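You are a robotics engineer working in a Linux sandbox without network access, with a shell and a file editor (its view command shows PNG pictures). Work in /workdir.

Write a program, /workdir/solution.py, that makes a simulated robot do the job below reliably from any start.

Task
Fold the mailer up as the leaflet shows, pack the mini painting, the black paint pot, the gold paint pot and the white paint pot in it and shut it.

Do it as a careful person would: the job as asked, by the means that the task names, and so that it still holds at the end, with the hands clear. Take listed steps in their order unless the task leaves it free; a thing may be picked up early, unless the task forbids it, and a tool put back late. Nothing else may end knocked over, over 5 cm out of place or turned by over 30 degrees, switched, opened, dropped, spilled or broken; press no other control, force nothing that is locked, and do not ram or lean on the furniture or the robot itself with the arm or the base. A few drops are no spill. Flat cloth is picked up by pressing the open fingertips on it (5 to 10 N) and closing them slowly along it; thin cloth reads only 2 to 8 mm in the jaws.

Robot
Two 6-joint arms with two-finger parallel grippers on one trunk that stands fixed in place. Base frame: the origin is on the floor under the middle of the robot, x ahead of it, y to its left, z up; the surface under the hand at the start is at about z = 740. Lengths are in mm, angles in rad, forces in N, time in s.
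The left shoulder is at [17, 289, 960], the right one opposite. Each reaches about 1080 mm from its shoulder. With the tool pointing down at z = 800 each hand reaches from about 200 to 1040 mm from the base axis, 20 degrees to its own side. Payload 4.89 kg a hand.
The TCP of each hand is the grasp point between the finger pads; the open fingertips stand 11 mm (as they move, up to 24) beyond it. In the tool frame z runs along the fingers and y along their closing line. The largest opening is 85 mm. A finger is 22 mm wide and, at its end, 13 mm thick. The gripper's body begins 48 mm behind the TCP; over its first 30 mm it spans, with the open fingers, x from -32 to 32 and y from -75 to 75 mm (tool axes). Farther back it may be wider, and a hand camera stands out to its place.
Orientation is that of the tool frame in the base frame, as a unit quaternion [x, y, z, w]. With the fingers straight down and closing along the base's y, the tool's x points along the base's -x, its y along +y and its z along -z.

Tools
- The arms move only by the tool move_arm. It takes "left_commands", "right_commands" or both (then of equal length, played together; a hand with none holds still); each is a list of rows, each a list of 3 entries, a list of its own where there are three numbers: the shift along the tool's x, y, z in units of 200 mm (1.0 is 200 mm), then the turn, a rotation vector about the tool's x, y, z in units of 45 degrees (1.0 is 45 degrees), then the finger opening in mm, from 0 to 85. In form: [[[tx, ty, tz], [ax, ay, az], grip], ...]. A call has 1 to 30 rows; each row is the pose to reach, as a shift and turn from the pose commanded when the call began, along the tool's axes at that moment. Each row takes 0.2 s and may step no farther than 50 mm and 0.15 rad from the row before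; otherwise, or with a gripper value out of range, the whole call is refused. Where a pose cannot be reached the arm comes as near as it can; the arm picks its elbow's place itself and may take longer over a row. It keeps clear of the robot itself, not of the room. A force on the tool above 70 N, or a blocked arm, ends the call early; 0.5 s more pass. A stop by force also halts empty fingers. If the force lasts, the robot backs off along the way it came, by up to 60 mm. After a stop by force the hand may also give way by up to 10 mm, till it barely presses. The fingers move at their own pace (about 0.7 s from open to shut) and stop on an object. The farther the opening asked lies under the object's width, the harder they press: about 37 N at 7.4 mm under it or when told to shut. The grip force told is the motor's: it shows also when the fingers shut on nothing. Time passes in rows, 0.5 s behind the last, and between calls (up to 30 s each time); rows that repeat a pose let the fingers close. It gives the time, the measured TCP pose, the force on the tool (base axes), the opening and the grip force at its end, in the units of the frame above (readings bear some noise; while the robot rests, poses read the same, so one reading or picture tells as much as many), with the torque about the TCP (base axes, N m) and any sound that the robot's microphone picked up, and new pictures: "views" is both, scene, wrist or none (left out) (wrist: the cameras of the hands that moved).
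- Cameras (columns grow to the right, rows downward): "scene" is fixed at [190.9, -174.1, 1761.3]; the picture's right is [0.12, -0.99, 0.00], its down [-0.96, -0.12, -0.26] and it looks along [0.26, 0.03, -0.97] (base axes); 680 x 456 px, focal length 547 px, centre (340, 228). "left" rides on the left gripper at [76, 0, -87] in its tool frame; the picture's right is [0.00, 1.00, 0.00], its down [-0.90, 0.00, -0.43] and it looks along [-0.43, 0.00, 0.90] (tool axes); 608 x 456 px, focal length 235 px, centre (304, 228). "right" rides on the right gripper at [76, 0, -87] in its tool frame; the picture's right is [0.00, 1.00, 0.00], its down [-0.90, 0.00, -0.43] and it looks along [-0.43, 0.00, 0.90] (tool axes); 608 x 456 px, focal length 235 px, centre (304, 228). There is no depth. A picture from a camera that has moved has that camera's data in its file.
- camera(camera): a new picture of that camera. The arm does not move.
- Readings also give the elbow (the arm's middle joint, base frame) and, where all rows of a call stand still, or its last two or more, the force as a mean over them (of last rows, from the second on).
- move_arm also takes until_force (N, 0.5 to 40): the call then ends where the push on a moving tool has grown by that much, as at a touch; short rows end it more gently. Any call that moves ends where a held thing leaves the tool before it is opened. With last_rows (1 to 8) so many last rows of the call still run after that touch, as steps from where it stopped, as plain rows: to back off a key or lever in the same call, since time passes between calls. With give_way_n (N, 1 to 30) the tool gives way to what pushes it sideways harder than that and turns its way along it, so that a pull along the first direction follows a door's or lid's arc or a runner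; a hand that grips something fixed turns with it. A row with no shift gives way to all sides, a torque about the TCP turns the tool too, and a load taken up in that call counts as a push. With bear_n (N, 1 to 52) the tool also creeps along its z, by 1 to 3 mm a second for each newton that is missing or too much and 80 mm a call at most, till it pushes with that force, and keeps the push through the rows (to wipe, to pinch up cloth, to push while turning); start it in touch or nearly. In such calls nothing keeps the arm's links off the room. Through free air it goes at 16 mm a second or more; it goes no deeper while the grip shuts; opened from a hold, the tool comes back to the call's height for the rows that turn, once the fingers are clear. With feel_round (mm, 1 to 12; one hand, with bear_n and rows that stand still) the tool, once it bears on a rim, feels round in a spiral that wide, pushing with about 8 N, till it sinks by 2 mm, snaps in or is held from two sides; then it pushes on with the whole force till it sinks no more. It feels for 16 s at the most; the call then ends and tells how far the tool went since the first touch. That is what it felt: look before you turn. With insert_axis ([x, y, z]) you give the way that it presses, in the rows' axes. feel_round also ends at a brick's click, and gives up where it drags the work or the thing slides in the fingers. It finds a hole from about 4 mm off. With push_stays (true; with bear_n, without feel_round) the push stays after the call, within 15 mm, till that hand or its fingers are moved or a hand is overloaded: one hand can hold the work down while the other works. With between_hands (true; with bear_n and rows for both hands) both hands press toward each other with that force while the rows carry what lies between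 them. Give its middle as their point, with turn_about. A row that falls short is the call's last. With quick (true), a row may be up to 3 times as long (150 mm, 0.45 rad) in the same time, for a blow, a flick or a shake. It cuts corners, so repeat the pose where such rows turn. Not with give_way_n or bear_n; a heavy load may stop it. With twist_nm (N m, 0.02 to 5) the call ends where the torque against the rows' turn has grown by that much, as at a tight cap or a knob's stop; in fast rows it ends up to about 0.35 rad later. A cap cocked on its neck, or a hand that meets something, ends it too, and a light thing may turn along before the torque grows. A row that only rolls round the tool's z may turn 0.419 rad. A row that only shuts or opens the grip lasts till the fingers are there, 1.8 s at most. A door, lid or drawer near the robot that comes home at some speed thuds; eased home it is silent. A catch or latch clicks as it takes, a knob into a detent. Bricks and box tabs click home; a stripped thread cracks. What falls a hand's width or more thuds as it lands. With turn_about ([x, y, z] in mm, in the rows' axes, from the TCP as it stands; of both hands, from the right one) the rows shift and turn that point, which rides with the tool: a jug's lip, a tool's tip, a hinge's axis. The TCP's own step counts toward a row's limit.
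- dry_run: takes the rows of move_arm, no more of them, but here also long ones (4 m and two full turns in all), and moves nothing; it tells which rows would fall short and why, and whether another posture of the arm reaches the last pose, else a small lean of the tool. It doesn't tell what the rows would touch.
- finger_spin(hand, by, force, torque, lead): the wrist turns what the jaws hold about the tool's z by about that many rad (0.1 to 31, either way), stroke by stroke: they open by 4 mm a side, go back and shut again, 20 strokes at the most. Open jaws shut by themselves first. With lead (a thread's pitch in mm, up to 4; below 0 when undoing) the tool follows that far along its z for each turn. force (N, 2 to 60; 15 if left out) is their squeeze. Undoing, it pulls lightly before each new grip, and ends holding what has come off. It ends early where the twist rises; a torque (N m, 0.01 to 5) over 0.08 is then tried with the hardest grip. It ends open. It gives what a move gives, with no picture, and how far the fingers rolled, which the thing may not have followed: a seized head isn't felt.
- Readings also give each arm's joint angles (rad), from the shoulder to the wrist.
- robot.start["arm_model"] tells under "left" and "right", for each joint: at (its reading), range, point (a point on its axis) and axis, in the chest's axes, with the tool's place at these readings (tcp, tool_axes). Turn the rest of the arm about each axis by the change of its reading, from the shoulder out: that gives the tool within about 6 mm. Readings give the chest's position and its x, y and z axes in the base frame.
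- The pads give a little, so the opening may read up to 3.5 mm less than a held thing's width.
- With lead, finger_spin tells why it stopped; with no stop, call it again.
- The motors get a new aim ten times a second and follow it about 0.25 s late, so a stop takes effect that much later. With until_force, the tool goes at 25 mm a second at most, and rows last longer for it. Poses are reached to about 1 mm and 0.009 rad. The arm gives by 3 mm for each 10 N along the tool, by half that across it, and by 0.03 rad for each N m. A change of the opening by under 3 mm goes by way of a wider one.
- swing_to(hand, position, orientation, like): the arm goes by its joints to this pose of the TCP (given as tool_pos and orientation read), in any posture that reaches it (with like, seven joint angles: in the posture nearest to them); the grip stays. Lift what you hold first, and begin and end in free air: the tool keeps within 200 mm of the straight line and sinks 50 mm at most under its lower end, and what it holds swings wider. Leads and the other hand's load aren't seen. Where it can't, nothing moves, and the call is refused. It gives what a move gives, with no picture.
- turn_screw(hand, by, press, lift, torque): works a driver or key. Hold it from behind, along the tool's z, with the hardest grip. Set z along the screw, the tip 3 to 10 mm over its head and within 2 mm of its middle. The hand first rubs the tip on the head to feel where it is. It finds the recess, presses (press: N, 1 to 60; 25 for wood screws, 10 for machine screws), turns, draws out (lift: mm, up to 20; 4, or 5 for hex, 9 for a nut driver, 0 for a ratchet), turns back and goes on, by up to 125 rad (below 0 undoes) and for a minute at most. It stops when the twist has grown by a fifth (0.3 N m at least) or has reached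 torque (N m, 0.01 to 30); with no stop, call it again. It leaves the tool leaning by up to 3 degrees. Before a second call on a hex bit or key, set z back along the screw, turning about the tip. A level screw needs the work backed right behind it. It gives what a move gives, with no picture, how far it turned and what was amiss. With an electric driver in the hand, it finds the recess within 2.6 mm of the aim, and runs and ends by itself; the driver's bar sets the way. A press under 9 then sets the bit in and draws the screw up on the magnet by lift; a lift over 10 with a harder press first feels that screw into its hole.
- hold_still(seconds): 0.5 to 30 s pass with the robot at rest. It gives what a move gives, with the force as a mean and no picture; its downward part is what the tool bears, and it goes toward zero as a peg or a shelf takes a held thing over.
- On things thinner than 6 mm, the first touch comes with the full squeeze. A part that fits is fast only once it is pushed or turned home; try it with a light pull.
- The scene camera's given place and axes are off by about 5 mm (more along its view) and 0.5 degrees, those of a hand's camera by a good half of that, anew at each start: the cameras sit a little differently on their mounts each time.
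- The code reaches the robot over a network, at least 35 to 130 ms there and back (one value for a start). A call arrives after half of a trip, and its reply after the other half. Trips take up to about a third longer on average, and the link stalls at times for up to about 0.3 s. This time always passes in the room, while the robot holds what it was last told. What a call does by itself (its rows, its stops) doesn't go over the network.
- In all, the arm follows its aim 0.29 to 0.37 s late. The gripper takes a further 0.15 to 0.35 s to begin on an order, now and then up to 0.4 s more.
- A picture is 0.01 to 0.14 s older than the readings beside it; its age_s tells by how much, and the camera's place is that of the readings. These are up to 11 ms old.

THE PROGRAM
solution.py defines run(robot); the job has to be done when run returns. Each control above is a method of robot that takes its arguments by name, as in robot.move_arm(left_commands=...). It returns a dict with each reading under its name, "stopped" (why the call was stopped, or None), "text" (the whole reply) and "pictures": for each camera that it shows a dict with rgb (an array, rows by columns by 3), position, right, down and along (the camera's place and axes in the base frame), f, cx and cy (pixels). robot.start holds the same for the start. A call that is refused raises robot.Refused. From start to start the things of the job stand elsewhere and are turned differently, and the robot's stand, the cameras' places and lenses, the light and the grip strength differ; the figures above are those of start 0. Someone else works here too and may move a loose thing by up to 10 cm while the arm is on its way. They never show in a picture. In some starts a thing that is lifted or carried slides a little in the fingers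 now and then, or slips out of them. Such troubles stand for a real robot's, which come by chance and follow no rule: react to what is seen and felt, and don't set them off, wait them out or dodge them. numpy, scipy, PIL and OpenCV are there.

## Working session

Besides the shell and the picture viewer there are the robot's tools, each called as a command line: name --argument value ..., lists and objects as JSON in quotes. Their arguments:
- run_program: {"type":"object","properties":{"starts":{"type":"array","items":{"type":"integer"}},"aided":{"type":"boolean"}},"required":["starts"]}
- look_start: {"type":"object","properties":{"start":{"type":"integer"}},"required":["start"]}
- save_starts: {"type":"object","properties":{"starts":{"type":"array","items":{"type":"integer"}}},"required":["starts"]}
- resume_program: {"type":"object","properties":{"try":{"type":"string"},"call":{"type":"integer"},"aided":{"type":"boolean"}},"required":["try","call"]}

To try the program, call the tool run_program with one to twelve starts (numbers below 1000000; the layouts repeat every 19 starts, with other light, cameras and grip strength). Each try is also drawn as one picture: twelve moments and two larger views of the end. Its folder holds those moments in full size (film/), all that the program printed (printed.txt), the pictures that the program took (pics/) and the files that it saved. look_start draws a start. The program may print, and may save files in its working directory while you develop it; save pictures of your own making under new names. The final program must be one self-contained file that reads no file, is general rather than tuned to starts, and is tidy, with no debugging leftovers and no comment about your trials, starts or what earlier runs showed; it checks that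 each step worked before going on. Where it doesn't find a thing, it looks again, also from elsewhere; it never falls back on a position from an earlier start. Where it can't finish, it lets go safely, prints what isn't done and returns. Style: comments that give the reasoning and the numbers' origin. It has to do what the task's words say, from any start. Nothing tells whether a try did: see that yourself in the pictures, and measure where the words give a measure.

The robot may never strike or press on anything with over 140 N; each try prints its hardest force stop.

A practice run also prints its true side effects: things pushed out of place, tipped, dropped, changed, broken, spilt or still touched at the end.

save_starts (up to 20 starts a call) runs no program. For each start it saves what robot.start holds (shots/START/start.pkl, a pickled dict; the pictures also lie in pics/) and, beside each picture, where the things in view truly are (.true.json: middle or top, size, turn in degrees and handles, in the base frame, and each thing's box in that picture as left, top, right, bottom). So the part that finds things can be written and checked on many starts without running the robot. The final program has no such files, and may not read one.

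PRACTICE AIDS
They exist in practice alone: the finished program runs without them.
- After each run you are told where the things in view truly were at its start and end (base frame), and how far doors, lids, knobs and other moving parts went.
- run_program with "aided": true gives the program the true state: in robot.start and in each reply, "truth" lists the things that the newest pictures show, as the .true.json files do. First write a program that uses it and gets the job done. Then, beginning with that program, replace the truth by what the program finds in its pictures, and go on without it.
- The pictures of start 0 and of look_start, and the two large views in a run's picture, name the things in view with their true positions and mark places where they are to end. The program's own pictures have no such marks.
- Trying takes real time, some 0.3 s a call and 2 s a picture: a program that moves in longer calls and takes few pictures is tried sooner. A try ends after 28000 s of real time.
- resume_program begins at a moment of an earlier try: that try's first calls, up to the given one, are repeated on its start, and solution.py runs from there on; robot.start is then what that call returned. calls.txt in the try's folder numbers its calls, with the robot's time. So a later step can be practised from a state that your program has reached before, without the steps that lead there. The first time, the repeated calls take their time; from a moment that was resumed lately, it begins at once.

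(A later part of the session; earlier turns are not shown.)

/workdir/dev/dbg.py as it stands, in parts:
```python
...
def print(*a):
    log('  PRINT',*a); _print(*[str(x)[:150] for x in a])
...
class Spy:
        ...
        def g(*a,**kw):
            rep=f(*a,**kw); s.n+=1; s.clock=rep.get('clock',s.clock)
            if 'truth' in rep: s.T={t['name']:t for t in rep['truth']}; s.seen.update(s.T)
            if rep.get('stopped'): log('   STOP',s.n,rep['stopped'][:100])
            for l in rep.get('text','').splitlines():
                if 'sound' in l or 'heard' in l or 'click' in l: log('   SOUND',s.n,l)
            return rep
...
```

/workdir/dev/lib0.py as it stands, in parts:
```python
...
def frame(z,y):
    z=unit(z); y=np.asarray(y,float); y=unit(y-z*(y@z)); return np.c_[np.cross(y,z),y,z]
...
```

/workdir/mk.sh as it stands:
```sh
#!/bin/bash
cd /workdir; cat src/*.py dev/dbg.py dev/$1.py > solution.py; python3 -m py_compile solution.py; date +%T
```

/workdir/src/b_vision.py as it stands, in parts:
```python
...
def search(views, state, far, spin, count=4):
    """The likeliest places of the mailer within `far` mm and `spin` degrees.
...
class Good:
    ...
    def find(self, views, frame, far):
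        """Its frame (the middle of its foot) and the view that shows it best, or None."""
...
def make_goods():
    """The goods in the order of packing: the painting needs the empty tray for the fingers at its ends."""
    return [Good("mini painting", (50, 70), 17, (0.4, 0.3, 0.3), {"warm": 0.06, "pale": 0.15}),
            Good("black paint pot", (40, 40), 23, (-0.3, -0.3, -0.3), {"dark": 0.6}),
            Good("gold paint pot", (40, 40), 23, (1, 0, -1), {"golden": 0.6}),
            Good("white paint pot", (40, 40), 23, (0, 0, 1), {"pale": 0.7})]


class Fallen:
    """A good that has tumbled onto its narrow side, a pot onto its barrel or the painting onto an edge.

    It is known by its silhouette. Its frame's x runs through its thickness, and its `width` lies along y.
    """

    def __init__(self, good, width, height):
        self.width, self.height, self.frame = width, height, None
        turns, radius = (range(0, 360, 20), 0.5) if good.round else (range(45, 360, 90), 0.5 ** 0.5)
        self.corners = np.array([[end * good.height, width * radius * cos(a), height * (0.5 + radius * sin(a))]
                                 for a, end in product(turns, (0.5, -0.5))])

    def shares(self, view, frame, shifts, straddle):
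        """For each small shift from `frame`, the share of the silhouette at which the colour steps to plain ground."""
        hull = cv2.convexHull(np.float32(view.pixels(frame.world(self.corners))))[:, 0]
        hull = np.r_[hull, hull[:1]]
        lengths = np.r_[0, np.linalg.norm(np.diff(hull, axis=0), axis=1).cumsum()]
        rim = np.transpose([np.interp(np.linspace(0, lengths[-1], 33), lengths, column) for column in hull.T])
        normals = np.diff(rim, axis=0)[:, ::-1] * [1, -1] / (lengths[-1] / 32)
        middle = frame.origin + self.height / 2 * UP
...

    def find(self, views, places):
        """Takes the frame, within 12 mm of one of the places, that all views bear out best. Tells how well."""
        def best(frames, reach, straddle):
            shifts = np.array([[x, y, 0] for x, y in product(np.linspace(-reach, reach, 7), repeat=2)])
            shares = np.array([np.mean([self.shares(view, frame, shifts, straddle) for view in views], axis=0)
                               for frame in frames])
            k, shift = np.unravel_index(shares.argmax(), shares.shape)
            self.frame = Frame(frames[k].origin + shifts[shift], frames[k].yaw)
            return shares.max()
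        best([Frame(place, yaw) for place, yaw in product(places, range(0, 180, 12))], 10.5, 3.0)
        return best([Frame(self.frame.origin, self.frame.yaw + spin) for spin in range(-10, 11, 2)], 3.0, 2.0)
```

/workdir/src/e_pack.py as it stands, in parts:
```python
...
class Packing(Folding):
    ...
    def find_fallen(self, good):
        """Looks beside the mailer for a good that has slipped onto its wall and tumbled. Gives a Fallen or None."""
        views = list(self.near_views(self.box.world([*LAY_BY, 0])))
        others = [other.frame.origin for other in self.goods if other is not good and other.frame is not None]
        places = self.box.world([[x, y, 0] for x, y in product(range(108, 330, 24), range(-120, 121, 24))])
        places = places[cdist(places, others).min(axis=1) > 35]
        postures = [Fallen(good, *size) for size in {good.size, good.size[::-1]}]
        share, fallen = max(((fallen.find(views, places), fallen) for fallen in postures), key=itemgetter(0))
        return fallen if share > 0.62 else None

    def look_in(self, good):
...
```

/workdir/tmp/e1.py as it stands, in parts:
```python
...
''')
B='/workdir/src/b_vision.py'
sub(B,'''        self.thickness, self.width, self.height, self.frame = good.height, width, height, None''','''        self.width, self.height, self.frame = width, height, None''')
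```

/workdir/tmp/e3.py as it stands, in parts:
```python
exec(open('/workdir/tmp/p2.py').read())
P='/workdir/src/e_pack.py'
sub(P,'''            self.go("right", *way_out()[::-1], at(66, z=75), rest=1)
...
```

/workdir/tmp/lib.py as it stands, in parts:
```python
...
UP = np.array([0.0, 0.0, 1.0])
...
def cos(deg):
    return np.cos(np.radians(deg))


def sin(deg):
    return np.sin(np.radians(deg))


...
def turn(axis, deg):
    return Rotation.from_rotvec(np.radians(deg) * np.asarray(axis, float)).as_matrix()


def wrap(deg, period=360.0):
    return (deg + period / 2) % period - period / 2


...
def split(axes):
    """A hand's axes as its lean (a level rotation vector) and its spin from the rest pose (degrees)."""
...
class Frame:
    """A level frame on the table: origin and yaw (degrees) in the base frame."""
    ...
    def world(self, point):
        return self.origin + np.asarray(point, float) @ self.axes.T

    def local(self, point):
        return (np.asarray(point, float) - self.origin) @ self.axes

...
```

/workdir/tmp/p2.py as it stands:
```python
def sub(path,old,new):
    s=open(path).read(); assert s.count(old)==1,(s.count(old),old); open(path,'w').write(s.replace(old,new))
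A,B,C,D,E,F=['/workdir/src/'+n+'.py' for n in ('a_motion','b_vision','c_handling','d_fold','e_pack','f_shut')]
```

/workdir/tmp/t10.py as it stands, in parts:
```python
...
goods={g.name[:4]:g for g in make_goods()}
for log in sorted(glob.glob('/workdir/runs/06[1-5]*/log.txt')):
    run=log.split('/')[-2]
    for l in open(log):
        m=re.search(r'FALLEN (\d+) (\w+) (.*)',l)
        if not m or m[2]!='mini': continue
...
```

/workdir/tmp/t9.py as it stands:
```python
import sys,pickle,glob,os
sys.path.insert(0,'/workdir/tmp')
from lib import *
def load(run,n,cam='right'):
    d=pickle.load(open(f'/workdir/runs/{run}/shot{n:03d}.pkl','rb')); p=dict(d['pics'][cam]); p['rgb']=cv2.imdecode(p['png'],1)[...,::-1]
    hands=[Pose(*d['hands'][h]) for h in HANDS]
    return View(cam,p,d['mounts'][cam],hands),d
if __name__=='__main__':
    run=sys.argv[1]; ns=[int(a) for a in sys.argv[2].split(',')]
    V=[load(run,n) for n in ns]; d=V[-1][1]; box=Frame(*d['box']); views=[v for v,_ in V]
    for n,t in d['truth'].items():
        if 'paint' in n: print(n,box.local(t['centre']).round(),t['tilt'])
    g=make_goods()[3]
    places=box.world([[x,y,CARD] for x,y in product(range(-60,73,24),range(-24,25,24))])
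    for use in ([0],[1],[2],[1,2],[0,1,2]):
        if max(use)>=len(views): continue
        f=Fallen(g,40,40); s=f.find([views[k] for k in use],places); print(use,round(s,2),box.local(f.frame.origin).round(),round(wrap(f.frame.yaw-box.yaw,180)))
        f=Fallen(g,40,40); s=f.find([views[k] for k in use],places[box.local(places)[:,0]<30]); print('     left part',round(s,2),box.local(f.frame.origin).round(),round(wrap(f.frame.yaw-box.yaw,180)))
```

```bash
cd /workdir && cat > tmp/e4.py <<'EOF'
exec(open('/workdir/tmp/p2.py').read())
P='/workdir/src/e_pack.py'; B='/workdir/src/b_vision.py'
sub(B,'''    It is known by its silhouette. Its frame's x runs through its thickness, and its `width` lies along y.
    """

    def __init__(self, good, width, height):
        self.width, self.height, self.frame = width, height, None
        turns, radius = (range(0, 360, 20), 0.5) if good.round else (range(45, 360, 90), 0.5 ** 0.5)
        self.corners = np.array([[end * good.height, width * radius * cos(a), height * (0.5 + radius * sin(a))]
                                 for a, end in product(turns, (0.5, -0.5))])
''','''    It is known by its silhouette. Its frame's x runs through its thickness, the way in which it may lean on a wall by
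    `tilt`, and its `width` lies along y.
    """

    def __init__(self, good, width, length, tilt):
        turns, radius = (range(0, 360, 20), 0.5) if good.round else (range(45, 360, 90), 0.5 ** 0.5)
        corners = np.array([[end * good.height, width * radius * cos(a), length * radius * sin(a)]
                            for a, end in product(turns, (0.5, -0.5))]) @ turn([0, 1, 0], tilt).T
        self.width, self.height, self.frame = width, np.ptp(corners[:, 2]), None
        self.corners = corners + self.height / 2 * UP
''')
sub(B,'''    def find(self, views, places):
        """Takes the frame, within 12 mm of one of the places, that all views bear out best. Tells how well."""''','''    def find(self, views, guesses):
        """Takes the frame, within 12 mm and 10 degrees of a guess, that all views bear out best. Tells how well."""''')
sub(B,'''        best([Frame(place, yaw) for place, yaw in product(places, range(0, 180, 12))], 10.5, 3.0)''','''        best(guesses, 10.5, 3.0)''')
sub(P,'''        places = places[cdist(places, others).min(axis=1) > 35]
        postures = [Fallen(good, *size) for size in {good.size, good.size[::-1]}]
        share, fallen = max(((fallen.find(views, places), fallen) for fallen in postures), key=itemgetter(0))
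        return fallen if share > 0.62 else None
''','''        guesses = [Frame(place, self.box.yaw + spin)
                   for place, spin in product(places[cdist(places, others).min(axis=1) > 35], range(96, 270, 12))]
        postures = [Fallen(good, *size, tilt) for size, tilt in product({good.size, good.size[::-1]}, (0, 20, 40))]
        share, fallen = max(((fallen.find(views, guesses), fallen) for fallen in postures), key=itemgetter(0))
        # The corners of the mailer and the board can stand for about half of a silhouette.
        return fallen if share > 0.7 else None
''')
EOF
python3 tmp/e4.py && cat src/*.py > tmp/lib.py && cat > tmp/t11.py <<'EOF'
import re,glob,time
from t9 import *
goods={g.name[:4]:g for g in make_goods()}
for log in sorted(glob.glob('/workdir/runs/06[1-5]*/log.txt')):
    run=log.split('/')[-2]
    for l in open(log):
        m=re.search(r'FALLEN (\d+) (\w+) (.*)',l)
        if not m: continue
        n=int(m[1]); V=[load(run,k) for k in (n-1,n)]; views=[v for v,_ in V]; d=V[-1][1]; box=Frame(*d['box']); g=goods[m[2]]
        places=box.world([[x,y,0] for x,y in product(range(108,330,24),range(-120,121,24))])
        guesses=[Frame(p,box.yaw+s) for p,s in product(places,range(96,270,12))]
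        t=time.time(); R=[]
        for size,tilt in product({g.size,g.size[::-1]},(0,20,40)):
            f=Fallen(g,*size,tilt); R.append((round(f.find(views,guesses),2),size,tilt,box.local(f.frame.origin).round().tolist(),round(wrap(f.frame.yaw-box.yaw))))
        print(run,m[2],l.split('true')[-1].strip(),max(R),f'{time.time()-t:.0f}s')
EOF
cd tmp && python3 t11.py
```

```text
061_start109 mini [112.1 -19.4  36. ] 89 t67 (np.float32(0.9), (50, 70), 20, [113.0, -18.0, 0.0], -180) 15s
061_start109 mini [204.  -33.2   8. ] 4 t180 (np.float32(0.61), (70, 50), 40, [208.0, -32.0, 0.0], -174) 14s
062_start109 blac [109.5  -1.3  20. ] 93 t87 (np.float32(0.87), (40, 40), 20, [108.0, -0.0, 0.0], 170) 7s
062_start109 blac [ 90.1 -82.4  19. ] 70 t87 (np.float32(0.77), (40, 40), 0, [92.0, -81.0, 0.0], 170) 7s
062_start109 blac [175.5 -82.1  19. ] 88 t87 (np.float32(0.91), (40, 40), 0, [176.0, -81.0, 0.0], 172) 7s
062_start109 gold [123.8 -49.   20. ] -15 t87 (np.float32(0.97), (40, 40), 0, [124.0, -48.0, 0.0], -110) 7s
063_start109 mini [110.9 -15.2  36. ] 87 t69 (np.float32(0.91), (50, 70), 20, [112.0, -14.0, 0.0], -180) 14s
063_start109 blac [143.4 -32.6  20. ] -24 t87 (np.float32(0.95), (40, 40), 0, [143.0, -32.0, 0.0], -110) 7s
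063_start109 blac [193.2  -7.7  20. ] -4 t87 (np.float32(0.98), (40, 40), 0, [193.0, -8.0, 0.0], -94) 7s
063_start109 gold [218.4 -61.4  20. ] -77 t87 (np.float32(0.87), (40, 40), 0, [218.0, -61.0, 0.0], -158) 7s
064_start109 mini [110.8 -18.4  36. ] 90 t68 (np.float32(0.92), (50, 70), 20, [112.0, -16.0, 0.0], -178) 14s
064_start109 whit [70.3  8.6 22. ] 90 t88 (np.float32(0.4), (40, 40), 0, [331.0, 126.0, 0.0], -114) 7s
065_start109 mini [ 58.9 -24.9  36. ] 90 t55 (np.float32(0.49), (50, 70), 0, [100.0, -26.0, 0.0], -180) 14s
065_start109 mini [ 38.2 -25.7  38. ] 91 t90 (np.float32(0.47), (70, 50), 0, [96.0, 25.0, 0.0], -180) 14s
065_start109 gold [62.7 14.  22. ] 149 t87 (np.float32(0.39), (40, 40), 40, [112.0, 83.0, 0.0], -94) 7s
065_start109 gold [62.8 13.8 22. ] 154 t87 (np.float32(0.4), (40, 40), 20, [332.0, 127.0, 0.0], 122) 7s
065_start109 gold [57.8 13.9 22. ] 16 t87 (np.float32(0.39), (40, 40), 40, [115.0, 83.0, 0.0], -96) 22s
```

```bash
cd /workdir && ./mk.sh s2 && python3 tmp/unused.py; awk 'length>120{print FILENAME": "FNR}' src/*.py; cat dev/margins.py | head -40
```

```text
21:36:35
unused run 1676
import sys,re,glob,collections
for d in sorted(glob.glob(f'/workdir/runs/{sys.argv[1]}_start*')):
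    L=open(d+'/log.txt').read().splitlines()
    steps=collections.Counter(l.split('STEP ')[1] for l in L if ' STEP ' in l)
    extra={k:v for k,v in steps.items() if v>(2 if k=='carry' else 1)}
    shares=[(max(eval(re.search(r'(True|False) (\[[^\]]*\])',l).group(2)) or [1]),l.split()[2]) for l in L if l.startswith('  SEE') and 'calibrated' not in l]
    F=max((max(abs(int(x)) for x in m.split()),l.split()[2]) for l in L for m in re.findall(r' F\[([-\d ]+)\]',l))
    mer={}
    for i,l in enumerate(L):
        if l.startswith('  SPOT') and 'none' not in l and 'overlook' not in l:
            m=next(x for x in L[i::-1] if 'MERIT' in x and x.split()[3]!='14').split(); k=l.split()[3][:2]; mer[k]=min(mer.get(k,(9,)),(float(m[-1]),m[1]))
    none=[l.split()[2]+':'+l.split()[3] for l in L if l.startswith('  SPOT') and 'none' in l and 'overlook' not in l]
    goods=' '.join((re.findall(g+r'@(\[[^\]]*\])[-\d]*(t\d+)','\n'.join(L)) or [('','')])[-1][0].replace('  ',' ')+(re.findall(g+r'@\[[^\]]*\][-\d]*(t\d+)','\n'.join(L)) or [''])[-1].replace('t0','') for g in ('mini','blac','gold','whit'))
    print(d.split('start')[-1],extra or '',min(shares),F,' '.join(f'{k}{v[0]}{v[1][0]}' for k,v in mer.items()),none or '',goods)
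    for l in L:
        if re.search('WRONG|OFF|REFUSED|PRINT',l) and 'overlook' not in l and 'is folded' not in l: print('     ',l.strip()[:150])
```

run_program --starts '[148,149,150,151,152,153,154,155,156,157,158,159]' --aided true

```text
start 148: the program ran to its end; ended at 854 s after 411 calls; force stops 0; side effects: none; picture: runs/067_start148/film.png
truly, at the start (base frame, mm): mailer middle [552.0, 179.0, 741.0], turned 6.0 degrees; mini painting middle [541.0, -166.0, 754.0], turned -79.0 degrees; mailer inside top [551.0, 183.0, 743.0], turned 6.0 degrees; black paint pot middle [470.0, -79.0, 758.0], turned -91.0 degrees; gold paint pot middle [547.0, -70.0, 758.0], turned -82.0 degrees; white paint pot middle [625.0, -60.0, 758.0], turned -73.0 degrees; mailer back wall middle [543.0, 258.0, 741.0], turned to -0.0 degrees (shut 90.0, open 0.0); mailer lid middle [535.0, 335.0, 741.0], turned to -0.0 degrees (shut 90.0, open 0.0); mailer left lid wing middle [436.0, 325.0, 741.0], turned to 0.0 degrees (shut 90.0, open 0.0); mailer left back ear middle [434.0, 245.0, 741.0], turned to 0.0 degrees (shut 90.0, open 0.0); mailer leaflet middle [841.0, -134.0, 873.0], turned -90.0 degrees; mailer tuck flap middle [527.0, 408.0, 741.0], turned to -0.0 degrees (shut 90.0, open 0.0); mailer right lid wing middle [634.0, 346.0, 741.0], turned to 0.0 degrees (shut 90.0, open 0.0); small goods board middle [555.0, -119.0, 743.0], turned -83.0 degrees; mailer right back ear middle [653.0, 268.0, 741.0], turned to 0.0 degrees (shut 90.0, open 0.0); mailer left outer wall middle [434.0, 167.0, 741.0], turned to -0.0 degrees (shut 90.0, open 0.0)
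truly, at the end (base frame, mm): mailer left wall top middle [495.0, 421.0, 797.0], turned to 86.4 degrees (shut 90.0, open 0.0); mailer right wall top middle [495.0, 246.0, 797.0], turned to 85.2 degrees (shut 90.0, open 0.0); mailer left lid wing middle [496.0, 412.0, 774.0], turned to 92.2 degrees (shut 90.0, open 0.0); mailer left outer wall middle [495.0, 424.0, 769.0], turned to 89.5 degrees (shut 90.0, open 0.0); mailer right lid wing middle [496.0, 255.0, 774.0], turned to 92.4 degrees (shut 90.0, open 0.0); mailer left inner wall middle [495.0, 417.0, 770.0], turned to 92.8 degrees (shut 90.0, open 0.0); mailer right outer wall middle [495.0, 242.0, 769.0], turned to 89.5 degrees (shut 90.0, open 0.0); mailer right inner wall middle [495.0, 249.0, 770.0], turned to 94.0 degrees (shut 90.0, open 0.0); mailer lid middle [495.0, 333.0, 794.0], turned to 91.3 degrees (shut 90.0, open 0.0); mailer front wall middle [443.0, 333.0, 769.0], turned to 89.0 degrees (shut 90.0, open 0.0); mailer tuck flap middle [446.0, 333.0, 768.0], turned to 88.3 degrees (shut 90.0, open 0.0); mailer back wall middle [546.0, 333.0, 769.0], turned to 91.4 degrees (shut 90.0, open 0.0); small goods board middle [555.0, -119.0, 743.0], turned -83.0 degrees
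truly, parts that move: mailer back wall turns from 90 (shut) to 0 (open) degrees: -0 at the start, -0 to 148.8 on the way, 91.4 at the end; mailer lid turns from 90 (shut) to 0 (open) degrees: -0 at the start, -1.1 to 91.3 on the way, 91.3 at the end; mailer left lid wing turns from 90 (shut) to 0 (open) degrees: 0 at the start, 0 to 156.8 on the way, 92.2 at the end; mailer left back ear turns from 90 (shut) to 0 (open) degrees: 0 at the start, -30 to 165.8 on the way, 89.5 at the end; mailer tuck flap turns from 90 (shut) to 0 (open) degrees: -0 at the start, -0 to 117.6 on the way, 88.3 at the end; mailer right lid wing turns from 90 (shut) to 0 (open) degrees: 0 at the start, 0 to 157.1 on the way, 92.4 at the end; mailer right back ear turns from 90 (shut) to 0 (open) degrees: 0 at the start, -13.3 to 162.9 on the way, 89.4 at the end; mailer left outer wall turns from 90 (shut) to 0 (open) degrees: -0 at the start, -0.2 to 90.8 on the way, 89.5 at the end
Setback: stopped in row 10 (right hand): the held thing left the tool; the commanded pose is now the measured one.
The mailer is folded, packed and shut.

start 149: the program ran to its end; ended at 838 s after 396 calls; force stops 0; side effects: none; picture: runs/067_start149/film.png
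truly, at the start (base frame, mm): mailer middle [602.0, 218.0, 741.0], turned -67.0 degrees; mini painting middle [602.0, -194.0, 754.0], turned 98.0 degrees; mailer inside top [606.0, 219.0, 743.0], turned -67.0 degrees; black paint pot middle [668.0, -284.0, 758.0], turned 86.0 degrees; gold paint pot middle [590.0, -290.0, 758.0], turned 95.0 degrees; white paint pot middle [512.0, -295.0, 758.0], turned 104.0 degrees; mailer front wall middle [530.0, 187.0, 741.0], turned to 0.0 degrees (shut 90.0, open 0.0); mailer left front ear middle [488.0, 288.0, 741.0], turned to -0.0 degrees (shut 90.0, open 0.0); mailer left outer wall middle [556.0, 327.0, 741.0], turned to -0.0 degrees (shut 90.0, open 0.0); mailer left wall top middle [544.0, 355.0, 741.0], turned to -0.0 degrees (shut 90.0, open 0.0); mailer right front ear middle [574.0, 86.0, 741.0], turned to -0.0 degrees (shut 90.0, open 0.0); mailer back wall middle [675.0, 249.0, 741.0], turned to -0.0 degrees (shut 90.0, open 0.0); small goods board middle [585.0, -240.0, 743.0], turned 94.0 degrees; mailer left inner wall middle [532.0, 383.0, 741.0], turned to -0.0 degrees (shut 90.0, open 0.0); mailer right outer wall middle [649.0, 109.0, 741.0], turned to -0.0 degrees (shut 90.0, open 0.0); mailer left back ear middle [631.0, 349.0, 741.0], turned to 0.0 degrees (shut 90.0, open 0.0)
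truly, at the end (base frame, mm): mailer right wall top middle [503.0, 247.0, 797.0], turned to 81.3 degrees (shut 90.0, open 0.0); mailer left wall top middle [503.0, 423.0, 797.0], turned to 82.5 degrees (shut 90.0, open 0.0); mailer right lid wing middle [504.0, 256.0, 774.0], turned to 92.0 degrees (shut 90.0, open 0.0); mailer left lid wing middle [504.0, 413.0, 774.0], turned to 92.8 degrees (shut 90.0, open 0.0); mailer right outer wall middle [503.0, 244.0, 769.0], turned to 89.6 degrees (shut 90.0, open 0.0); mailer right inner wall middle [503.0, 251.0, 771.0], turned to 97.8 degrees (shut 90.0, open 0.0); mailer left outer wall middle [503.0, 426.0, 769.0], turned to 89.5 degrees (shut 90.0, open 0.0); mailer left inner wall middle [503.0, 419.0, 771.0], turned to 96.7 degrees (shut 90.0, open 0.0); mailer lid middle [503.0, 335.0, 794.0], turned to 91.3 degrees (shut 90.0, open 0.0); mailer front wall middle [451.0, 335.0, 769.0], turned to 89.0 degrees (shut 90.0, open 0.0); mailer back wall middle [554.0, 335.0, 769.0], turned to 91.4 degrees (shut 90.0, open 0.0)
truly, parts that move: mailer front wall turns from 90 (shut) to 0 (open) degrees: 0 at the start, 0 to 143.4 on the way, 89 at the end; mailer left front ear turns from 90 (shut) to 0 (open) degrees: -0 at the start, -19.9 to 170.4 on the way, 89.5 at the end; mailer left outer wall turns from 90 (shut) to 0 (open) degrees: -0 at the start, -0.2 to 90.8 on the way, 89.5 at the end; mailer left wall top turns from 90 (shut) to 0 (open) degrees: -0 at the start, -0 to 92.9 on the way, 82.5 at the end; mailer right front ear turns from 90 (shut) to 0 (open) degrees: -0 at the start, -19.9 to 170.1 on the way, 89.4 at the end; mailer back wall turns from 90 (shut) to 0 (open) degrees: -0 at the start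, -0.1 to 148.6 on the way, 91.4 at the end; mailer left inner wall turns from 90 (shut) to 0 (open) degrees: -0 at the start, -0 to 107.5 on the way, 96.7 at the end; mailer right outer wall turns from 90 (shut) to 0 (open) degrees: -0 at the start, -0 to 90.8 on the way, 89.6 at the end
The mailer is folded, packed and shut.

start 150: the program ran to its end; ended at 798 s after 397 calls; force stops 0; side effects: none; picture: runs/067_start150/film.png
truly, at the start (base frame, mm): mailer middle [470.0, 204.0, 741.0], turned -58.0 degrees; mini painting middle [577.0, -155.0, 754.0], turned -5.0 degrees; mailer inside top [474.0, 207.0, 743.0], turned -58.0 degrees; black paint pot middle [474.0, -200.0, 758.0], turned -17.0 degrees; gold paint pot middle [486.0, -123.0, 758.0], turned -8.0 degrees; white paint pot middle [498.0, -46.0, 758.0], turned 1.0 degrees; mailer leaflet middle [778.0, -170.0, 873.0], turned -89.0 degrees; mailer right lid wing middle [656.0, 204.0, 741.0], turned to 0.0 degrees (shut 90.0, open 0.0); mailer lid middle [603.0, 288.0, 741.0], turned to -0.0 degrees (shut 90.0, open 0.0); mailer tuck flap middle [665.0, 327.0, 741.0], turned to -0.0 degrees (shut 90.0, open 0.0); mailer back wall middle [537.0, 247.0, 741.0], turned to -0.0 degrees (shut 90.0, open 0.0); mailer right back ear middle [595.0, 153.0, 741.0], turned to 0.0 degrees (shut 90.0, open 0.0); mailer left lid wing middle [550.0, 372.0, 741.0], turned to 0.0 degrees (shut 90.0, open 0.0); mailer right outer wall middle [534.0, 104.0, 741.0], turned to -0.0 degrees (shut 90.0, open 0.0); mailer left back ear middle [478.0, 339.0, 741.0], turned to 0.0 degrees (shut 90.0, open 0.0); mailer right wall top middle [550.0, 78.0, 741.0], turned to -0.0 degrees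 (shut 90.0, open 0.0)
truly, at the end (base frame, mm): mailer right wall top middle [503.0, 259.0, 797.0], turned to 84.3 degrees (shut 90.0, open 0.0); mailer left wall top middle [499.0, 434.0, 797.0], turned to 85.5 degrees (shut 90.0, open 0.0); mailer right lid wing middle [504.0, 268.0, 774.0], turned to 92.0 degrees (shut 90.0, open 0.0); mailer left lid wing middle [500.0, 425.0, 774.0], turned to 91.4 degrees (shut 90.0, open 0.0); mailer right outer wall middle [503.0, 255.0, 769.0], turned to 89.5 degrees (shut 90.0, open 0.0); mailer right inner wall middle [503.0, 263.0, 770.0], turned to 94.9 degrees (shut 90.0, open 0.0); mailer left outer wall middle [499.0, 437.0, 769.0], turned to 89.5 degrees (shut 90.0, open 0.0); mailer left inner wall middle [499.0, 430.0, 770.0], turned to 93.7 degrees (shut 90.0, open 0.0); mailer lid middle [502.0, 346.0, 794.0], turned to 91.3 degrees (shut 90.0, open 0.0); mailer front wall middle [449.0, 345.0, 769.0], turned to 89.0 degrees (shut 90.0, open 0.0); mailer tuck flap middle [452.0, 345.0, 768.0], turned to 88.3 degrees (shut 90.0, open 0.0); mailer back wall middle [552.0, 348.0, 769.0], turned to 91.4 degrees (shut 90.0, open 0.0); small goods board middle [536.0, -128.0, 743.0], turned -9.0 degrees
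truly, parts that move: mailer right lid wing turns from 90 (shut) to 0 (open) degrees: 0 at the start, 0 to 157.2 on the way, 92 at the end; mailer lid turns from 90 (shut) to 0 (open) degrees: -0 at the start, -0.1 to 91.3 on the way, 91.3 at the end; mailer tuck flap turns from 90 (shut) to 0 (open) degrees: -0 at the start, -0 to 119.3 on the way, 88.3 at the end; mailer back wall turns from 90 (shut) to 0 (open) degrees: -0 at the start, -0 to 148.3 on the way, 91.4 at the end; mailer right back ear turns from 90 (shut) to 0 (open) degrees: 0 at the start, -12.2 to 164.5 on the way, 90.1 at the end; mailer left lid wing turns from 90 (shut) to 0 (open) degrees: 0 at the start, 0 to 155.6 on the way, 91.4 at the end; mailer right outer wall turns from 90 (shut) to 0 (open) degrees: -0 at the start, -0 to 90.8 on the way, 89.5 at the end; mailer left back ear turns from 90 (shut) to 0 (open) degrees: 0 at the start, -27.9 to 163 on the way, 89.5 at the end
The mailer is folded, packed and shut.

start 151: the program ran to its end; ended at 819 s after 404 calls; force stops 0; side effects: none; picture: runs/067_start151/film.png
truly, at the start (base frame, mm): mailer middle [437.0, 237.0, 741.0], turned -59.0 degrees; mini painting middle [474.0, -228.0, 754.0], turned -109.0 degrees; mailer inside top [440.0, 239.0, 743.0], turned -59.0 degrees; black paint pot middle [455.0, -117.0, 758.0], turned -121.0 degrees; gold paint pot middle [527.0, -147.0, 758.0], turned -112.0 degrees; white paint pot middle [599.0, -177.0, 758.0], turned -103.0 degrees; small goods board middle [509.0, -194.0, 743.0], turned -113.0 degrees; mailer leaflet middle [782.0, -174.0, 873.0], turned -91.0 degrees; mailer right back ear middle [560.0, 182.0, 741.0], turned to 0.0 degrees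 (shut 90.0, open 0.0); mailer right outer wall middle [497.0, 135.0, 741.0], turned to -0.0 degrees (shut 90.0, open 0.0); mailer right wall top middle [513.0, 108.0, 741.0], turned to -0.0 degrees (shut 90.0, open 0.0); mailer back wall middle [505.0, 277.0, 741.0], turned to -0.0 degrees (shut 90.0, open 0.0); mailer right lid wing middle [623.0, 231.0, 741.0], turned to 0.0 degrees (shut 90.0, open 0.0); mailer right inner wall middle [528.0, 82.0, 741.0], turned to -0.0 degrees (shut 90.0, open 0.0); mailer lid middle [572.0, 316.0, 741.0], turned to -0.0 degrees (shut 90.0, open 0.0); mailer right front ear middle [426.0, 103.0, 741.0], turned to -0.0 degrees (shut 90.0, open 0.0)
truly, at the end (base frame, mm): mailer right wall top middle [509.0, 239.0, 797.0], turned to 85.9 degrees (shut 90.0, open 0.0); mailer left wall top middle [507.0, 414.0, 797.0], turned to 85.8 degrees (shut 90.0, open 0.0); mailer right lid wing middle [509.0, 247.0, 774.0], turned to 91.4 degrees (shut 90.0, open 0.0); mailer left lid wing middle [508.0, 405.0, 774.0], turned to 92.3 degrees (shut 90.0, open 0.0); mailer right outer wall middle [509.0, 235.0, 769.0], turned to 89.5 degrees (shut 90.0, open 0.0); mailer left outer wall middle [507.0, 417.0, 769.0], turned to 89.5 degrees (shut 90.0, open 0.0); mailer right inner wall middle [509.0, 243.0, 770.0], turned to 93.3 degrees (shut 90.0, open 0.0); mailer left inner wall middle [507.0, 410.0, 770.0], turned to 93.4 degrees (shut 90.0, open 0.0); mailer lid middle [508.0, 326.0, 794.0], turned to 91.3 degrees (shut 90.0, open 0.0); mailer front wall middle [456.0, 326.0, 769.0], turned to 89.0 degrees (shut 90.0, open 0.0); mailer tuck flap middle [459.0, 326.0, 768.0], turned to 88.3 degrees (shut 90.0, open 0.0); mailer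 back wall middle [559.0, 327.0, 769.0], turned to 91.4 degrees (shut 90.0, open 0.0); small goods board middle [509.0, -194.0, 743.0], turned -113.0 degrees
truly, parts that move: mailer right back ear turns from 90 (shut) to 0 (open) degrees: 0 at the start, -13.6 to 165 on the way, 89.4 at the end; mailer right outer wall turns from 90 (shut) to 0 (open) degrees: -0 at the start, -0 to 90.7 on the way, 89.5 at the end; mailer right wall top turns from 90 (shut) to 0 (open) degrees: -0 at the start, -0 to 96.9 on the way, 85.9 at the end; mailer back wall turns from 90 (shut) to 0 (open) degrees: -0 at the start, -0 to 148.9 on the way, 91.4 at the end; mailer right lid wing turns from 90 (shut) to 0 (open) degrees: 0 at the start, 0 to 155.4 on the way, 91.4 at the end; mailer right inner wall turns from 90 (shut) to 0 (open) degrees: -0 at the start, -0 to 99.3 on the way, 93.3 at the end; mailer lid turns from 90 (shut) to 0 (open) degrees: -0 at the start, -0 to 91.3 on the way, 91.3 at the end; mailer right front ear turns from 90 (shut) to 0 (open) degrees: -0 at the start, -24 to 167.7 on the way, 89.4 at the end
Setback: the white paint pot has moved.
The mailer is folded, packed and shut.

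start 152: the program ran to its end; ended at 850 s after 401 calls; force stops 0; side effects: none; picture: runs/067_start152/film.png
truly, at the start (base frame, mm): mailer middle [518.0, 117.0, 741.0], turned -112.0 degrees; mini painting middle [540.0, -307.0, 754.0], turned -49.0 degrees; mailer inside top [522.0, 115.0, 743.0], turned -112.0 degrees; black paint pot middle [434.0, -268.0, 758.0], turned -61.0 degrees; gold paint pot middle [496.0, -221.0, 758.0], turned -52.0 degrees; white paint pot middle [558.0, -173.0, 758.0], turned -43.0 degrees; mailer leaflet middle [821.0, -249.0, 873.0], turned -88.0 degrees; mailer back wall middle [592.0, 88.0, 741.0], turned to -0.0 degrees (shut 90.0, open 0.0); small goods board middle [528.0, -259.0, 743.0], turned -53.0 degrees; mailer left outer wall middle [562.0, 227.0, 741.0], turned to -0.0 degrees (shut 90.0, open 0.0); mailer front wall middle [445.0, 146.0, 741.0], turned to 0.0 degrees (shut 90.0, open 0.0); mailer left back ear middle [631.0, 190.0, 741.0], turned to 0.0 degrees (shut 90.0, open 0.0); mailer left wall top middle [574.0, 256.0, 741.0], turned to -0.0 degrees (shut 90.0, open 0.0); mailer left front ear middle [487.0, 248.0, 741.0], turned to -0.0 degrees (shut 90.0, open 0.0); mailer lid middle [664.0, 59.0, 741.0], turned to -0.0 degrees (shut 90.0, open 0.0); mailer right outer wall middle [475.0, 7.0, 741.0], turned to -0.0 degrees (shut 90.0, open 0.0)
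truly, at the end (base frame, mm): mailer left wall top middle [502.0, 425.0, 797.0], turned to 83.0 degrees (shut 90.0, open 0.0); mailer right wall top middle [506.0, 250.0, 797.0], turned to 82.0 degrees (shut 90.0, open 0.0); mailer left lid wing middle [503.0, 416.0, 774.0], turned to 92.6 degrees (shut 90.0, open 0.0); mailer right lid wing middle [506.0, 259.0, 774.0], turned to 92.2 degrees (shut 90.0, open 0.0); mailer left outer wall middle [502.0, 429.0, 769.0], turned to 89.5 degrees (shut 90.0, open 0.0); mailer left inner wall middle [502.0, 421.0, 771.0], turned to 96.2 degrees (shut 90.0, open 0.0); mailer right outer wall middle [506.0, 247.0, 769.0], turned to 89.6 degrees (shut 90.0, open 0.0); mailer right inner wall middle [506.0, 254.0, 771.0], turned to 97.2 degrees (shut 90.0, open 0.0); mailer lid middle [504.0, 338.0, 794.0], turned to 91.3 degrees (shut 90.0, open 0.0); mailer front wall middle [452.0, 336.0, 769.0], turned to 89.0 degrees (shut 90.0, open 0.0); mailer tuck flap middle [455.0, 336.0, 768.0], turned to 88.3 degrees (shut 90.0, open 0.0); mailer back wall middle [555.0, 339.0, 769.0], turned to 91.4 degrees (shut 90.0, open 0.0)
truly, parts that move: mailer back wall turns from 90 (shut) to 0 (open) degrees: -0 at the start, -0.1 to 148.6 on the way, 91.4 at the end; mailer left outer wall turns from 90 (shut) to 0 (open) degrees: -0 at the start, -0.2 to 90.7 on the way, 89.5 at the end; mailer front wall turns from 90 (shut) to 0 (open) degrees: 0 at the start, 0 to 139.6 on the way, 89 at the end; mailer left back ear turns from 90 (shut) to 0 (open) degrees: 0 at the start, -29.1 to 166.2 on the way, 89.4 at the end; mailer left wall top turns from 90 (shut) to 0 (open) degrees: -0 at the start, -0 to 97 on the way, 83 at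 the end; mailer left front ear turns from 90 (shut) to 0 (open) degrees: -0 at the start, -10.1 to 165.6 on the way, 89.4 at the end; mailer lid turns from 90 (shut) to 0 (open) degrees: -0 at the start, -0 to 91.3 on the way, 91.3 at the end; mailer right outer wall turns from 90 (shut) to 0 (open) degrees: -0 at the start, -0 to 90.8 on the way, 89.6 at the end
The mailer is folded, packed and shut.

start 153: the program ran to its end; ended at 773 s after 394 calls; force stops 0; side effects: none; picture: runs/067_start153/film.png
truly, at the start (base frame, mm): mailer middle [579.0, 161.0, 741.0], turned -60.0 degrees; mini painting middle [497.0, -166.0, 754.0], turned -7.0 degrees; mailer inside top [583.0, 163.0, 743.0], turned -60.0 degrees; black paint pot middle [392.0, -206.0, 758.0], turned -19.0 degrees; gold paint pot middle [407.0, -130.0, 758.0], turned -10.0 degrees; white paint pot middle [422.0, -53.0, 758.0], turned -1.0 degrees; mailer left outer wall middle [520.0, 264.0, 741.0], turned to -0.0 degrees (shut 90.0, open 0.0); small goods board middle [457.0, -137.0, 743.0], turned -11.0 degrees; mailer left back ear middle [592.0, 295.0, 741.0], turned to 0.0 degrees (shut 90.0, open 0.0); mailer leaflet middle [727.0, -283.0, 873.0], turned -84.0 degrees; mailer left wall top middle [505.0, 291.0, 741.0], turned to -0.0 degrees (shut 90.0, open 0.0); mailer back wall middle [648.0, 201.0, 741.0], turned to -0.0 degrees (shut 90.0, open 0.0); mailer left inner wall middle [490.0, 316.0, 741.0], turned to -0.0 degrees (shut 90.0, open 0.0); mailer left front ear middle [457.0, 217.0, 741.0], turned to -0.0 degrees (shut 90.0, open 0.0); mailer left lid wing middle [665.0, 326.0, 741.0], turned to 0.0 degrees (shut 90.0, open 0.0); mailer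 front wall middle [511.0, 122.0, 741.0], turned to 0.0 degrees (shut 90.0, open 0.0)
truly, at the end (base frame, mm): mailer right wall top middle [498.0, 245.0, 797.0], turned to 81.6 degrees (shut 90.0, open 0.0); mailer left wall top middle [499.0, 420.0, 797.0], turned to 82.1 degrees (shut 90.0, open 0.0); mailer right lid wing middle [499.0, 253.0, 774.0], turned to 91.2 degrees (shut 90.0, open 0.0); mailer left lid wing middle [499.0, 411.0, 774.0], turned to 92.2 degrees (shut 90.0, open 0.0); mailer right outer wall middle [498.0, 241.0, 769.0], turned to 89.6 degrees (shut 90.0, open 0.0); mailer left outer wall middle [499.0, 423.0, 769.0], turned to 89.5 degrees (shut 90.0, open 0.0); mailer right inner wall middle [498.0, 248.0, 771.0], turned to 97.6 degrees (shut 90.0, open 0.0); mailer left inner wall middle [499.0, 416.0, 771.0], turned to 97.1 degrees (shut 90.0, open 0.0); mailer lid middle [499.0, 332.0, 794.0], turned to 91.3 degrees (shut 90.0, open 0.0); mailer front wall middle [446.0, 332.0, 769.0], turned to 89.0 degrees (shut 90.0, open 0.0); mailer back wall middle [549.0, 332.0, 769.0], turned to 91.4 degrees (shut 90.0, open 0.0); small goods board middle [457.0, -137.0, 743.0], turned -11.0 degrees
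truly, parts that move: mailer left outer wall turns from 90 (shut) to 0 (open) degrees: -0 at the start, -0.2 to 90.8 on the way, 89.5 at the end; mailer left back ear turns from 90 (shut) to 0 (open) degrees: 0 at the start, -29.3 to 164.9 on the way, 89.5 at the end; mailer left wall top turns from 90 (shut) to 0 (open) degrees: -0 at the start, -0 to 88.7 on the way, 82.1 at the end; mailer back wall turns from 90 (shut) to 0 (open) degrees: -0 at the start, -0.1 to 148.6 on the way, 91.4 at the end; mailer left inner wall turns from 90 (shut) to 0 (open) degrees: -0 at the start, -0 to 107.9 on the way, 97.1 at the end; mailer left front ear turns from 90 (shut) to 0 (open) degrees: -0 at the start, -19.6 to 169.3 on the way, 89.4 at the end; mailer left lid wing turns from 90 (shut) to 0 (open) degrees: 0 at the start, 0 to 157.7 on the way, 92.2 at the end; mailer front wall turns from 90 (shut) to 0 (open) degrees: 0 at the start, 0 to 143.3 on the way, 89 at the end
The mailer is folded, packed and shut.

start 154: the program ran to its end; ended at 802 s after 399 calls; force stops 0; side effects: none; picture: runs/067_start154/film.png
truly, at the start (base frame, mm): mailer middle [474.0, 134.0, 741.0], turned -70.0 degrees; mini painting middle [570.0, -275.0, 754.0], turned -71.0 degrees; mailer inside top [478.0, 135.0, 743.0], turned -70.0 degrees; black paint pot middle [488.0, -198.0, 758.0], turned -83.0 degrees; gold paint pot middle [564.0, -179.0, 758.0], turned -74.0 degrees; white paint pot middle [639.0, -159.0, 758.0], turned -65.0 degrees; mailer back wall middle [549.0, 161.0, 741.0], turned to -0.0 degrees (shut 90.0, open 0.0); mailer left back ear middle [510.0, 264.0, 741.0], turned to 0.0 degrees (shut 90.0, open 0.0); mailer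 left outer wall middle [434.0, 245.0, 741.0], turned to -0.0 degrees (shut 90.0, open 0.0); mailer left lid wing middle [588.0, 281.0, 741.0], turned to 0.0 degrees (shut 90.0, open 0.0); mailer lid middle [621.0, 187.0, 741.0], turned to -0.0 degrees (shut 90.0, open 0.0); mailer left wall top middle [424.0, 274.0, 741.0], turned to -0.0 degrees (shut 90.0, open 0.0); mailer left inner wall middle [413.0, 303.0, 741.0], turned to -0.0 degrees (shut 90.0, open 0.0); mailer left front ear middle [364.0, 211.0, 741.0], turned to -0.0 degrees (shut 90.0, open 0.0); mailer front wall middle [400.0, 107.0, 741.0], turned to 0.0 degrees (shut 90.0, open 0.0); mailer right back ear middle [584.0, 57.0, 741.0], turned to 0.0 degrees (shut 90.0, open 0.0)
truly, at the end (base frame, mm): mailer left wall top middle [495.0, 428.0, 797.0], turned to 89.2 degrees (shut 90.0, open 0.0); mailer right wall top middle [499.0, 252.0, 797.0], turned to 87.9 degrees (shut 90.0, open 0.0); mailer left lid wing middle [496.0, 419.0, 774.0], turned to 91.5 degrees (shut 90.0, open 0.0); mailer right lid wing middle [499.0, 261.0, 774.0], turned to 92.1 degrees (shut 90.0, open 0.0); mailer left outer wall middle [495.0, 431.0, 769.0], turned to 89.5 degrees (shut 90.0, open 0.0); mailer right outer wall middle [499.0, 249.0, 769.0], turned to 89.5 degrees (shut 90.0, open 0.0); mailer left inner wall middle [495.0, 424.0, 770.0], turned to 90.1 degrees (shut 90.0, open 0.0); mailer right inner wall middle [499.0, 256.0, 770.0], turned to 91.3 degrees (shut 90.0, open 0.0); mailer lid middle [497.0, 340.0, 794.0], turned to 91.3 degrees (shut 90.0, open 0.0); mailer front wall middle [445.0, 339.0, 769.0], turned to 89.0 degrees (shut 90.0, open 0.0); mailer tuck flap middle [448.0, 339.0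, 768.0], turned to 88.3 degrees (shut 90.0, open 0.0); mailer back wall middle [548.0, 341.0, 769.0], turned to 91.4 degrees (shut 90.0, open 0.0)
truly, parts that move: mailer back wall turns from 90 (shut) to 0 (open) degrees: -0 at the start, -0 to 148.1 on the way, 91.4 at the end; mailer left back ear turns from 90 (shut) to 0 (open) degrees: 0 at the start, -27.8 to 163 on the way, 89.4 at the end; mailer left outer wall turns from 90 (shut) to 0 (open) degrees: -0 at the start, -0.2 to 90.8 on the way, 89.5 at the end; mailer left lid wing turns from 90 (shut) to 0 (open) degrees: 0 at the start, 0 to 155.8 on the way, 91.5 at the end; mailer lid turns from 90 (shut) to 0 (open) degrees: -0 at the start, -2.7 to 91.3 on the way, 91.3 at the end; mailer left wall top turns from 90 (shut) to 0 (open) degrees: -0 at the start, -0 to 95.2 on the way, 89.2 at the end; mailer left inner wall turns from 90 (shut) to 0 (open) degrees: -0 at the start, -0 to 99.9 on the way, 90.1 at the end; mailer left front ear turns from 90 (shut) to 0 (open) degrees: -0 at the start, -25.5 to 171.9 on the way, 89.4 at the end
The mailer is folded, packed and shut.

start 155: the program ran to its end; ended at 788 s after 397 calls; force stops 0; side effects: none; picture: runs/067_start155/film.png
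truly, at the start (base frame, mm): mailer middle [463.0, 204.0, 741.0], turned -80.0 degrees; mini painting middle [501.0, -254.0, 754.0], turned -53.0 degrees; mailer inside top [467.0, 204.0, 743.0], turned -80.0 degrees; black paint pot middle [398.0, -208.0, 758.0], turned -65.0 degrees; gold paint pot middle [464.0, -165.0, 758.0], turned -56.0 degrees; white paint pot middle [529.0, -122.0, 758.0], turned -47.0 degrees; mailer tuck flap middle [690.0, 242.0, 741.0], turned to -0.0 degrees (shut 90.0, open 0.0); mailer leaflet middle [793.0, -171.0, 873.0], turned -93.0 degrees; mailer left lid wing middle [601.0, 328.0, 741.0], turned to 0.0 degrees (shut 90.0, open 0.0); mailer lid middle [617.0, 229.0, 741.0], turned to -0.0 degrees (shut 90.0, open 0.0); small goods board middle [493.0, -206.0, 743.0], turned -57.0 degrees; mailer left back ear middle [521.0, 325.0, 741.0], turned to 0.0 degrees (shut 90.0, open 0.0); mailer back wall middle [541.0, 217.0, 741.0], turned to -0.0 degrees (shut 90.0, open 0.0); mailer right lid wing middle [634.0, 132.0, 741.0], turned to 0.0 degrees (shut 90.0, open 0.0); mailer right back ear middle [558.0, 108.0, 741.0], turned to 0.0 degrees (shut 90.0, open 0.0); mailer left outer wall middle [443.0, 321.0, 741.0], turned to -0.0 degrees (shut 90.0, open 0.0)
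truly, at the end (base frame, mm): mailer right wall top middle [513.0, 252.0, 797.0], turned to 81.9 degrees (shut 90.0, open 0.0); mailer left wall top middle [514.0, 428.0, 797.0], turned to 81.4 degrees (shut 90.0, open 0.0); mailer right lid wing middle [514.0, 261.0, 774.0], turned to 92.1 degrees (shut 90.0, open 0.0); mailer left lid wing middle [514.0, 419.0, 774.0], turned to 92.3 degrees (shut 90.0, open 0.0); mailer right outer wall middle [513.0, 249.0, 769.0], turned to 89.5 degrees (shut 90.0, open 0.0); mailer right inner wall middle [513.0, 256.0, 771.0], turned to 97.3 degrees (shut 90.0, open 0.0); mailer left outer wall middle [514.0, 431.0, 769.0], turned to 89.6 degrees (shut 90.0, open 0.0); mailer left inner wall middle [514.0, 424.0, 771.0], turned to 97.8 degrees (shut 90.0, open 0.0); mailer lid middle [514.0, 340.0, 794.0], turned to 91.3 degrees (shut 90.0, open 0.0); mailer front wall middle [461.0, 340.0, 769.0], turned to 89.0 degrees (shut 90.0, open 0.0); mailer tuck flap middle [465.0, 340.0, 768.0], turned to 88.3 degrees (shut 90.0, open 0.0); mailer back wall middle [564.0, 340.0, 769.0], turned to 91.4 degrees (shut 90.0, open 0.0)
truly, parts that move: mailer tuck flap turns from 90 (shut) to 0 (open) degrees: -0 at the start, -0 to 120.3 on the way, 88.3 at the end; mailer left lid wing turns from 90 (shut) to 0 (open) degrees: 0 at the start, 0 to 157.1 on the way, 92.3 at the end; mailer lid turns from 90 (shut) to 0 (open) degrees: -0 at the start, -0 to 91.3 on the way, 91.3 at the end; mailer left back ear turns from 90 (shut) to 0 (open) degrees: 0 at the start, -31.2 to 163.2 on the way, 89.4 at the end; mailer back wall turns from 90 (shut) to 0 (open) degrees: -0 at the start, -0 to 149 on the way, 91.4 at the end; mailer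 right lid wing turns from 90 (shut) to 0 (open) degrees: 0 at the start, 0 to 156.8 on the way, 92.1 at the end; mailer right back ear turns from 90 (shut) to 0 (open) degrees: 0 at the start, -13.9 to 165.8 on the way, 89.6 at the end; mailer left outer wall turns from 90 (shut) to 0 (open) degrees: -0 at the start, -0.2 to 90.9 on the way, 89.6 at the end
The mailer is folded, packed and shut.

start 156: the program ran to its end; ended at 845 s after 405 calls; force stops 0; side effects: none; picture: runs/067_start156/film.png
truly, at the start (base frame, mm): mailer middle [423.0, 306.0, 741.0], turned -108.0 degrees; mini painting middle [483.0, -173.0, 754.0], turned 169.0 degrees; mailer inside top [426.0, 305.0, 743.0], turned -108.0 degrees; black paint pot middle [590.0, -139.0, 758.0], turned 157.0 degrees; gold paint pot middle [570.0, -215.0, 758.0], turned 166.0 degrees; white paint pot middle [550.0, -290.0, 758.0], turned 175.0 degrees; small goods board middle [521.0, -204.0, 743.0], turned 165.0 degrees; mailer left lid wing middle [603.0, 351.0, 741.0], turned to 0.0 degrees (shut 90.0, open 0.0); mailer left back ear middle [531.0, 386.0, 741.0], turned to 0.0 degrees (shut 90.0, open 0.0); mailer tuck flap middle [641.0, 234.0, 741.0], turned to -0.0 degrees (shut 90.0, open 0.0); mailer lid middle [571.0, 257.0, 741.0], turned to -0.0 degrees (shut 90.0, open 0.0); mailer back wall middle [498.0, 281.0, 741.0], turned to -0.0 degrees (shut 90.0, open 0.0); mailer leaflet middle [788.0, -50.0, 873.0], turned -92.0 degrees; mailer left wall top middle [470.0, 448.0, 741.0], turned to -0.0 degrees (shut 90.0, open 0.0); mailer left inner wall middle [479.0, 476.0, 741.0], turned to -0.0 degrees (shut 90.0, open 0.0); mailer left outer wall middle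 [460.0, 418.0, 741.0], turned to -0.0 degrees (shut 90.0, open 0.0)
truly, at the end (base frame, mm): mailer left wall top middle [504.0, 425.0, 797.0], turned to 90.4 degrees (shut 90.0, open 0.0); mailer right wall top middle [505.0, 250.0, 797.0], turned to 88.2 degrees (shut 90.0, open 0.0); mailer left lid wing middle [504.0, 417.0, 774.0], turned to 91.4 degrees (shut 90.0, open 0.0); mailer right lid wing middle [505.0, 259.0, 774.0], turned to 91.8 degrees (shut 90.0, open 0.0); mailer left outer wall middle [504.0, 429.0, 769.0], turned to 89.5 degrees (shut 90.0, open 0.0); mailer left inner wall middle [504.0, 421.0, 770.0], turned to 88.9 degrees (shut 90.0, open 0.0); mailer right outer wall middle [505.0, 247.0, 769.0], turned to 89.5 degrees (shut 90.0, open 0.0); mailer right inner wall middle [505.0, 254.0, 770.0], turned to 91.0 degrees (shut 90.0, open 0.0); mailer lid middle [505.0, 338.0, 794.0], turned to 91.3 degrees (shut 90.0, open 0.0); mailer front wall middle [452.0, 337.0, 769.0], turned to 89.0 degrees (shut 90.0, open 0.0); mailer tuck flap middle [455.0, 337.0, 768.0], turned to 88.3 degrees (shut 90.0, open 0.0); mailer back wall middle [555.0, 338.0, 769.0], turned to 91.4 degrees (shut 90.0, open 0.0); mailer leaflet middle [788.0, -50.0, 873.0], turned -92.0 degrees
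truly, parts that move: mailer left lid wing turns from 90 (shut) to 0 (open) degrees: 0 at the start, 0 to 156.5 on the way, 91.4 at the end; mailer left back ear turns from 90 (shut) to 0 (open) degrees: 0 at the start, -29.6 to 163.8 on the way, 89.4 at the end; mailer tuck flap turns from 90 (shut) to 0 (open) degrees: -0 at the start, -0 to 117.7 on the way, 88.3 at the end; mailer lid turns from 90 (shut) to 0 (open) degrees: -0 at the start, -0.4 to 91.3 on the way, 91.3 at the end; mailer back wall turns from 90 (shut) to 0 (open) degrees: -0 at the start, -0.1 to 148.7 on the way, 91.4 at the end; mailer left wall top turns from 90 (shut) to 0 (open) degrees: -0 at the start, -0 to 97.2 on the way, 90.4 at the end; mailer left inner wall turns from 90 (shut) to 0 (open) degrees: -0 at the start, -0 to 105.1 on the way, 88.9 at the end; mailer left outer wall turns from 90 (shut) to 0 (open) degrees: -0 at the start, -0.2 to 90.7 on the way, 89.5 at the end
Setback: the mini painting has moved.
The mailer is folded, packed and shut.

start 157: the program ran to its end; ended at 802 s after 393 calls; force stops 0; side effects: none; picture: runs/067_start157/film.png
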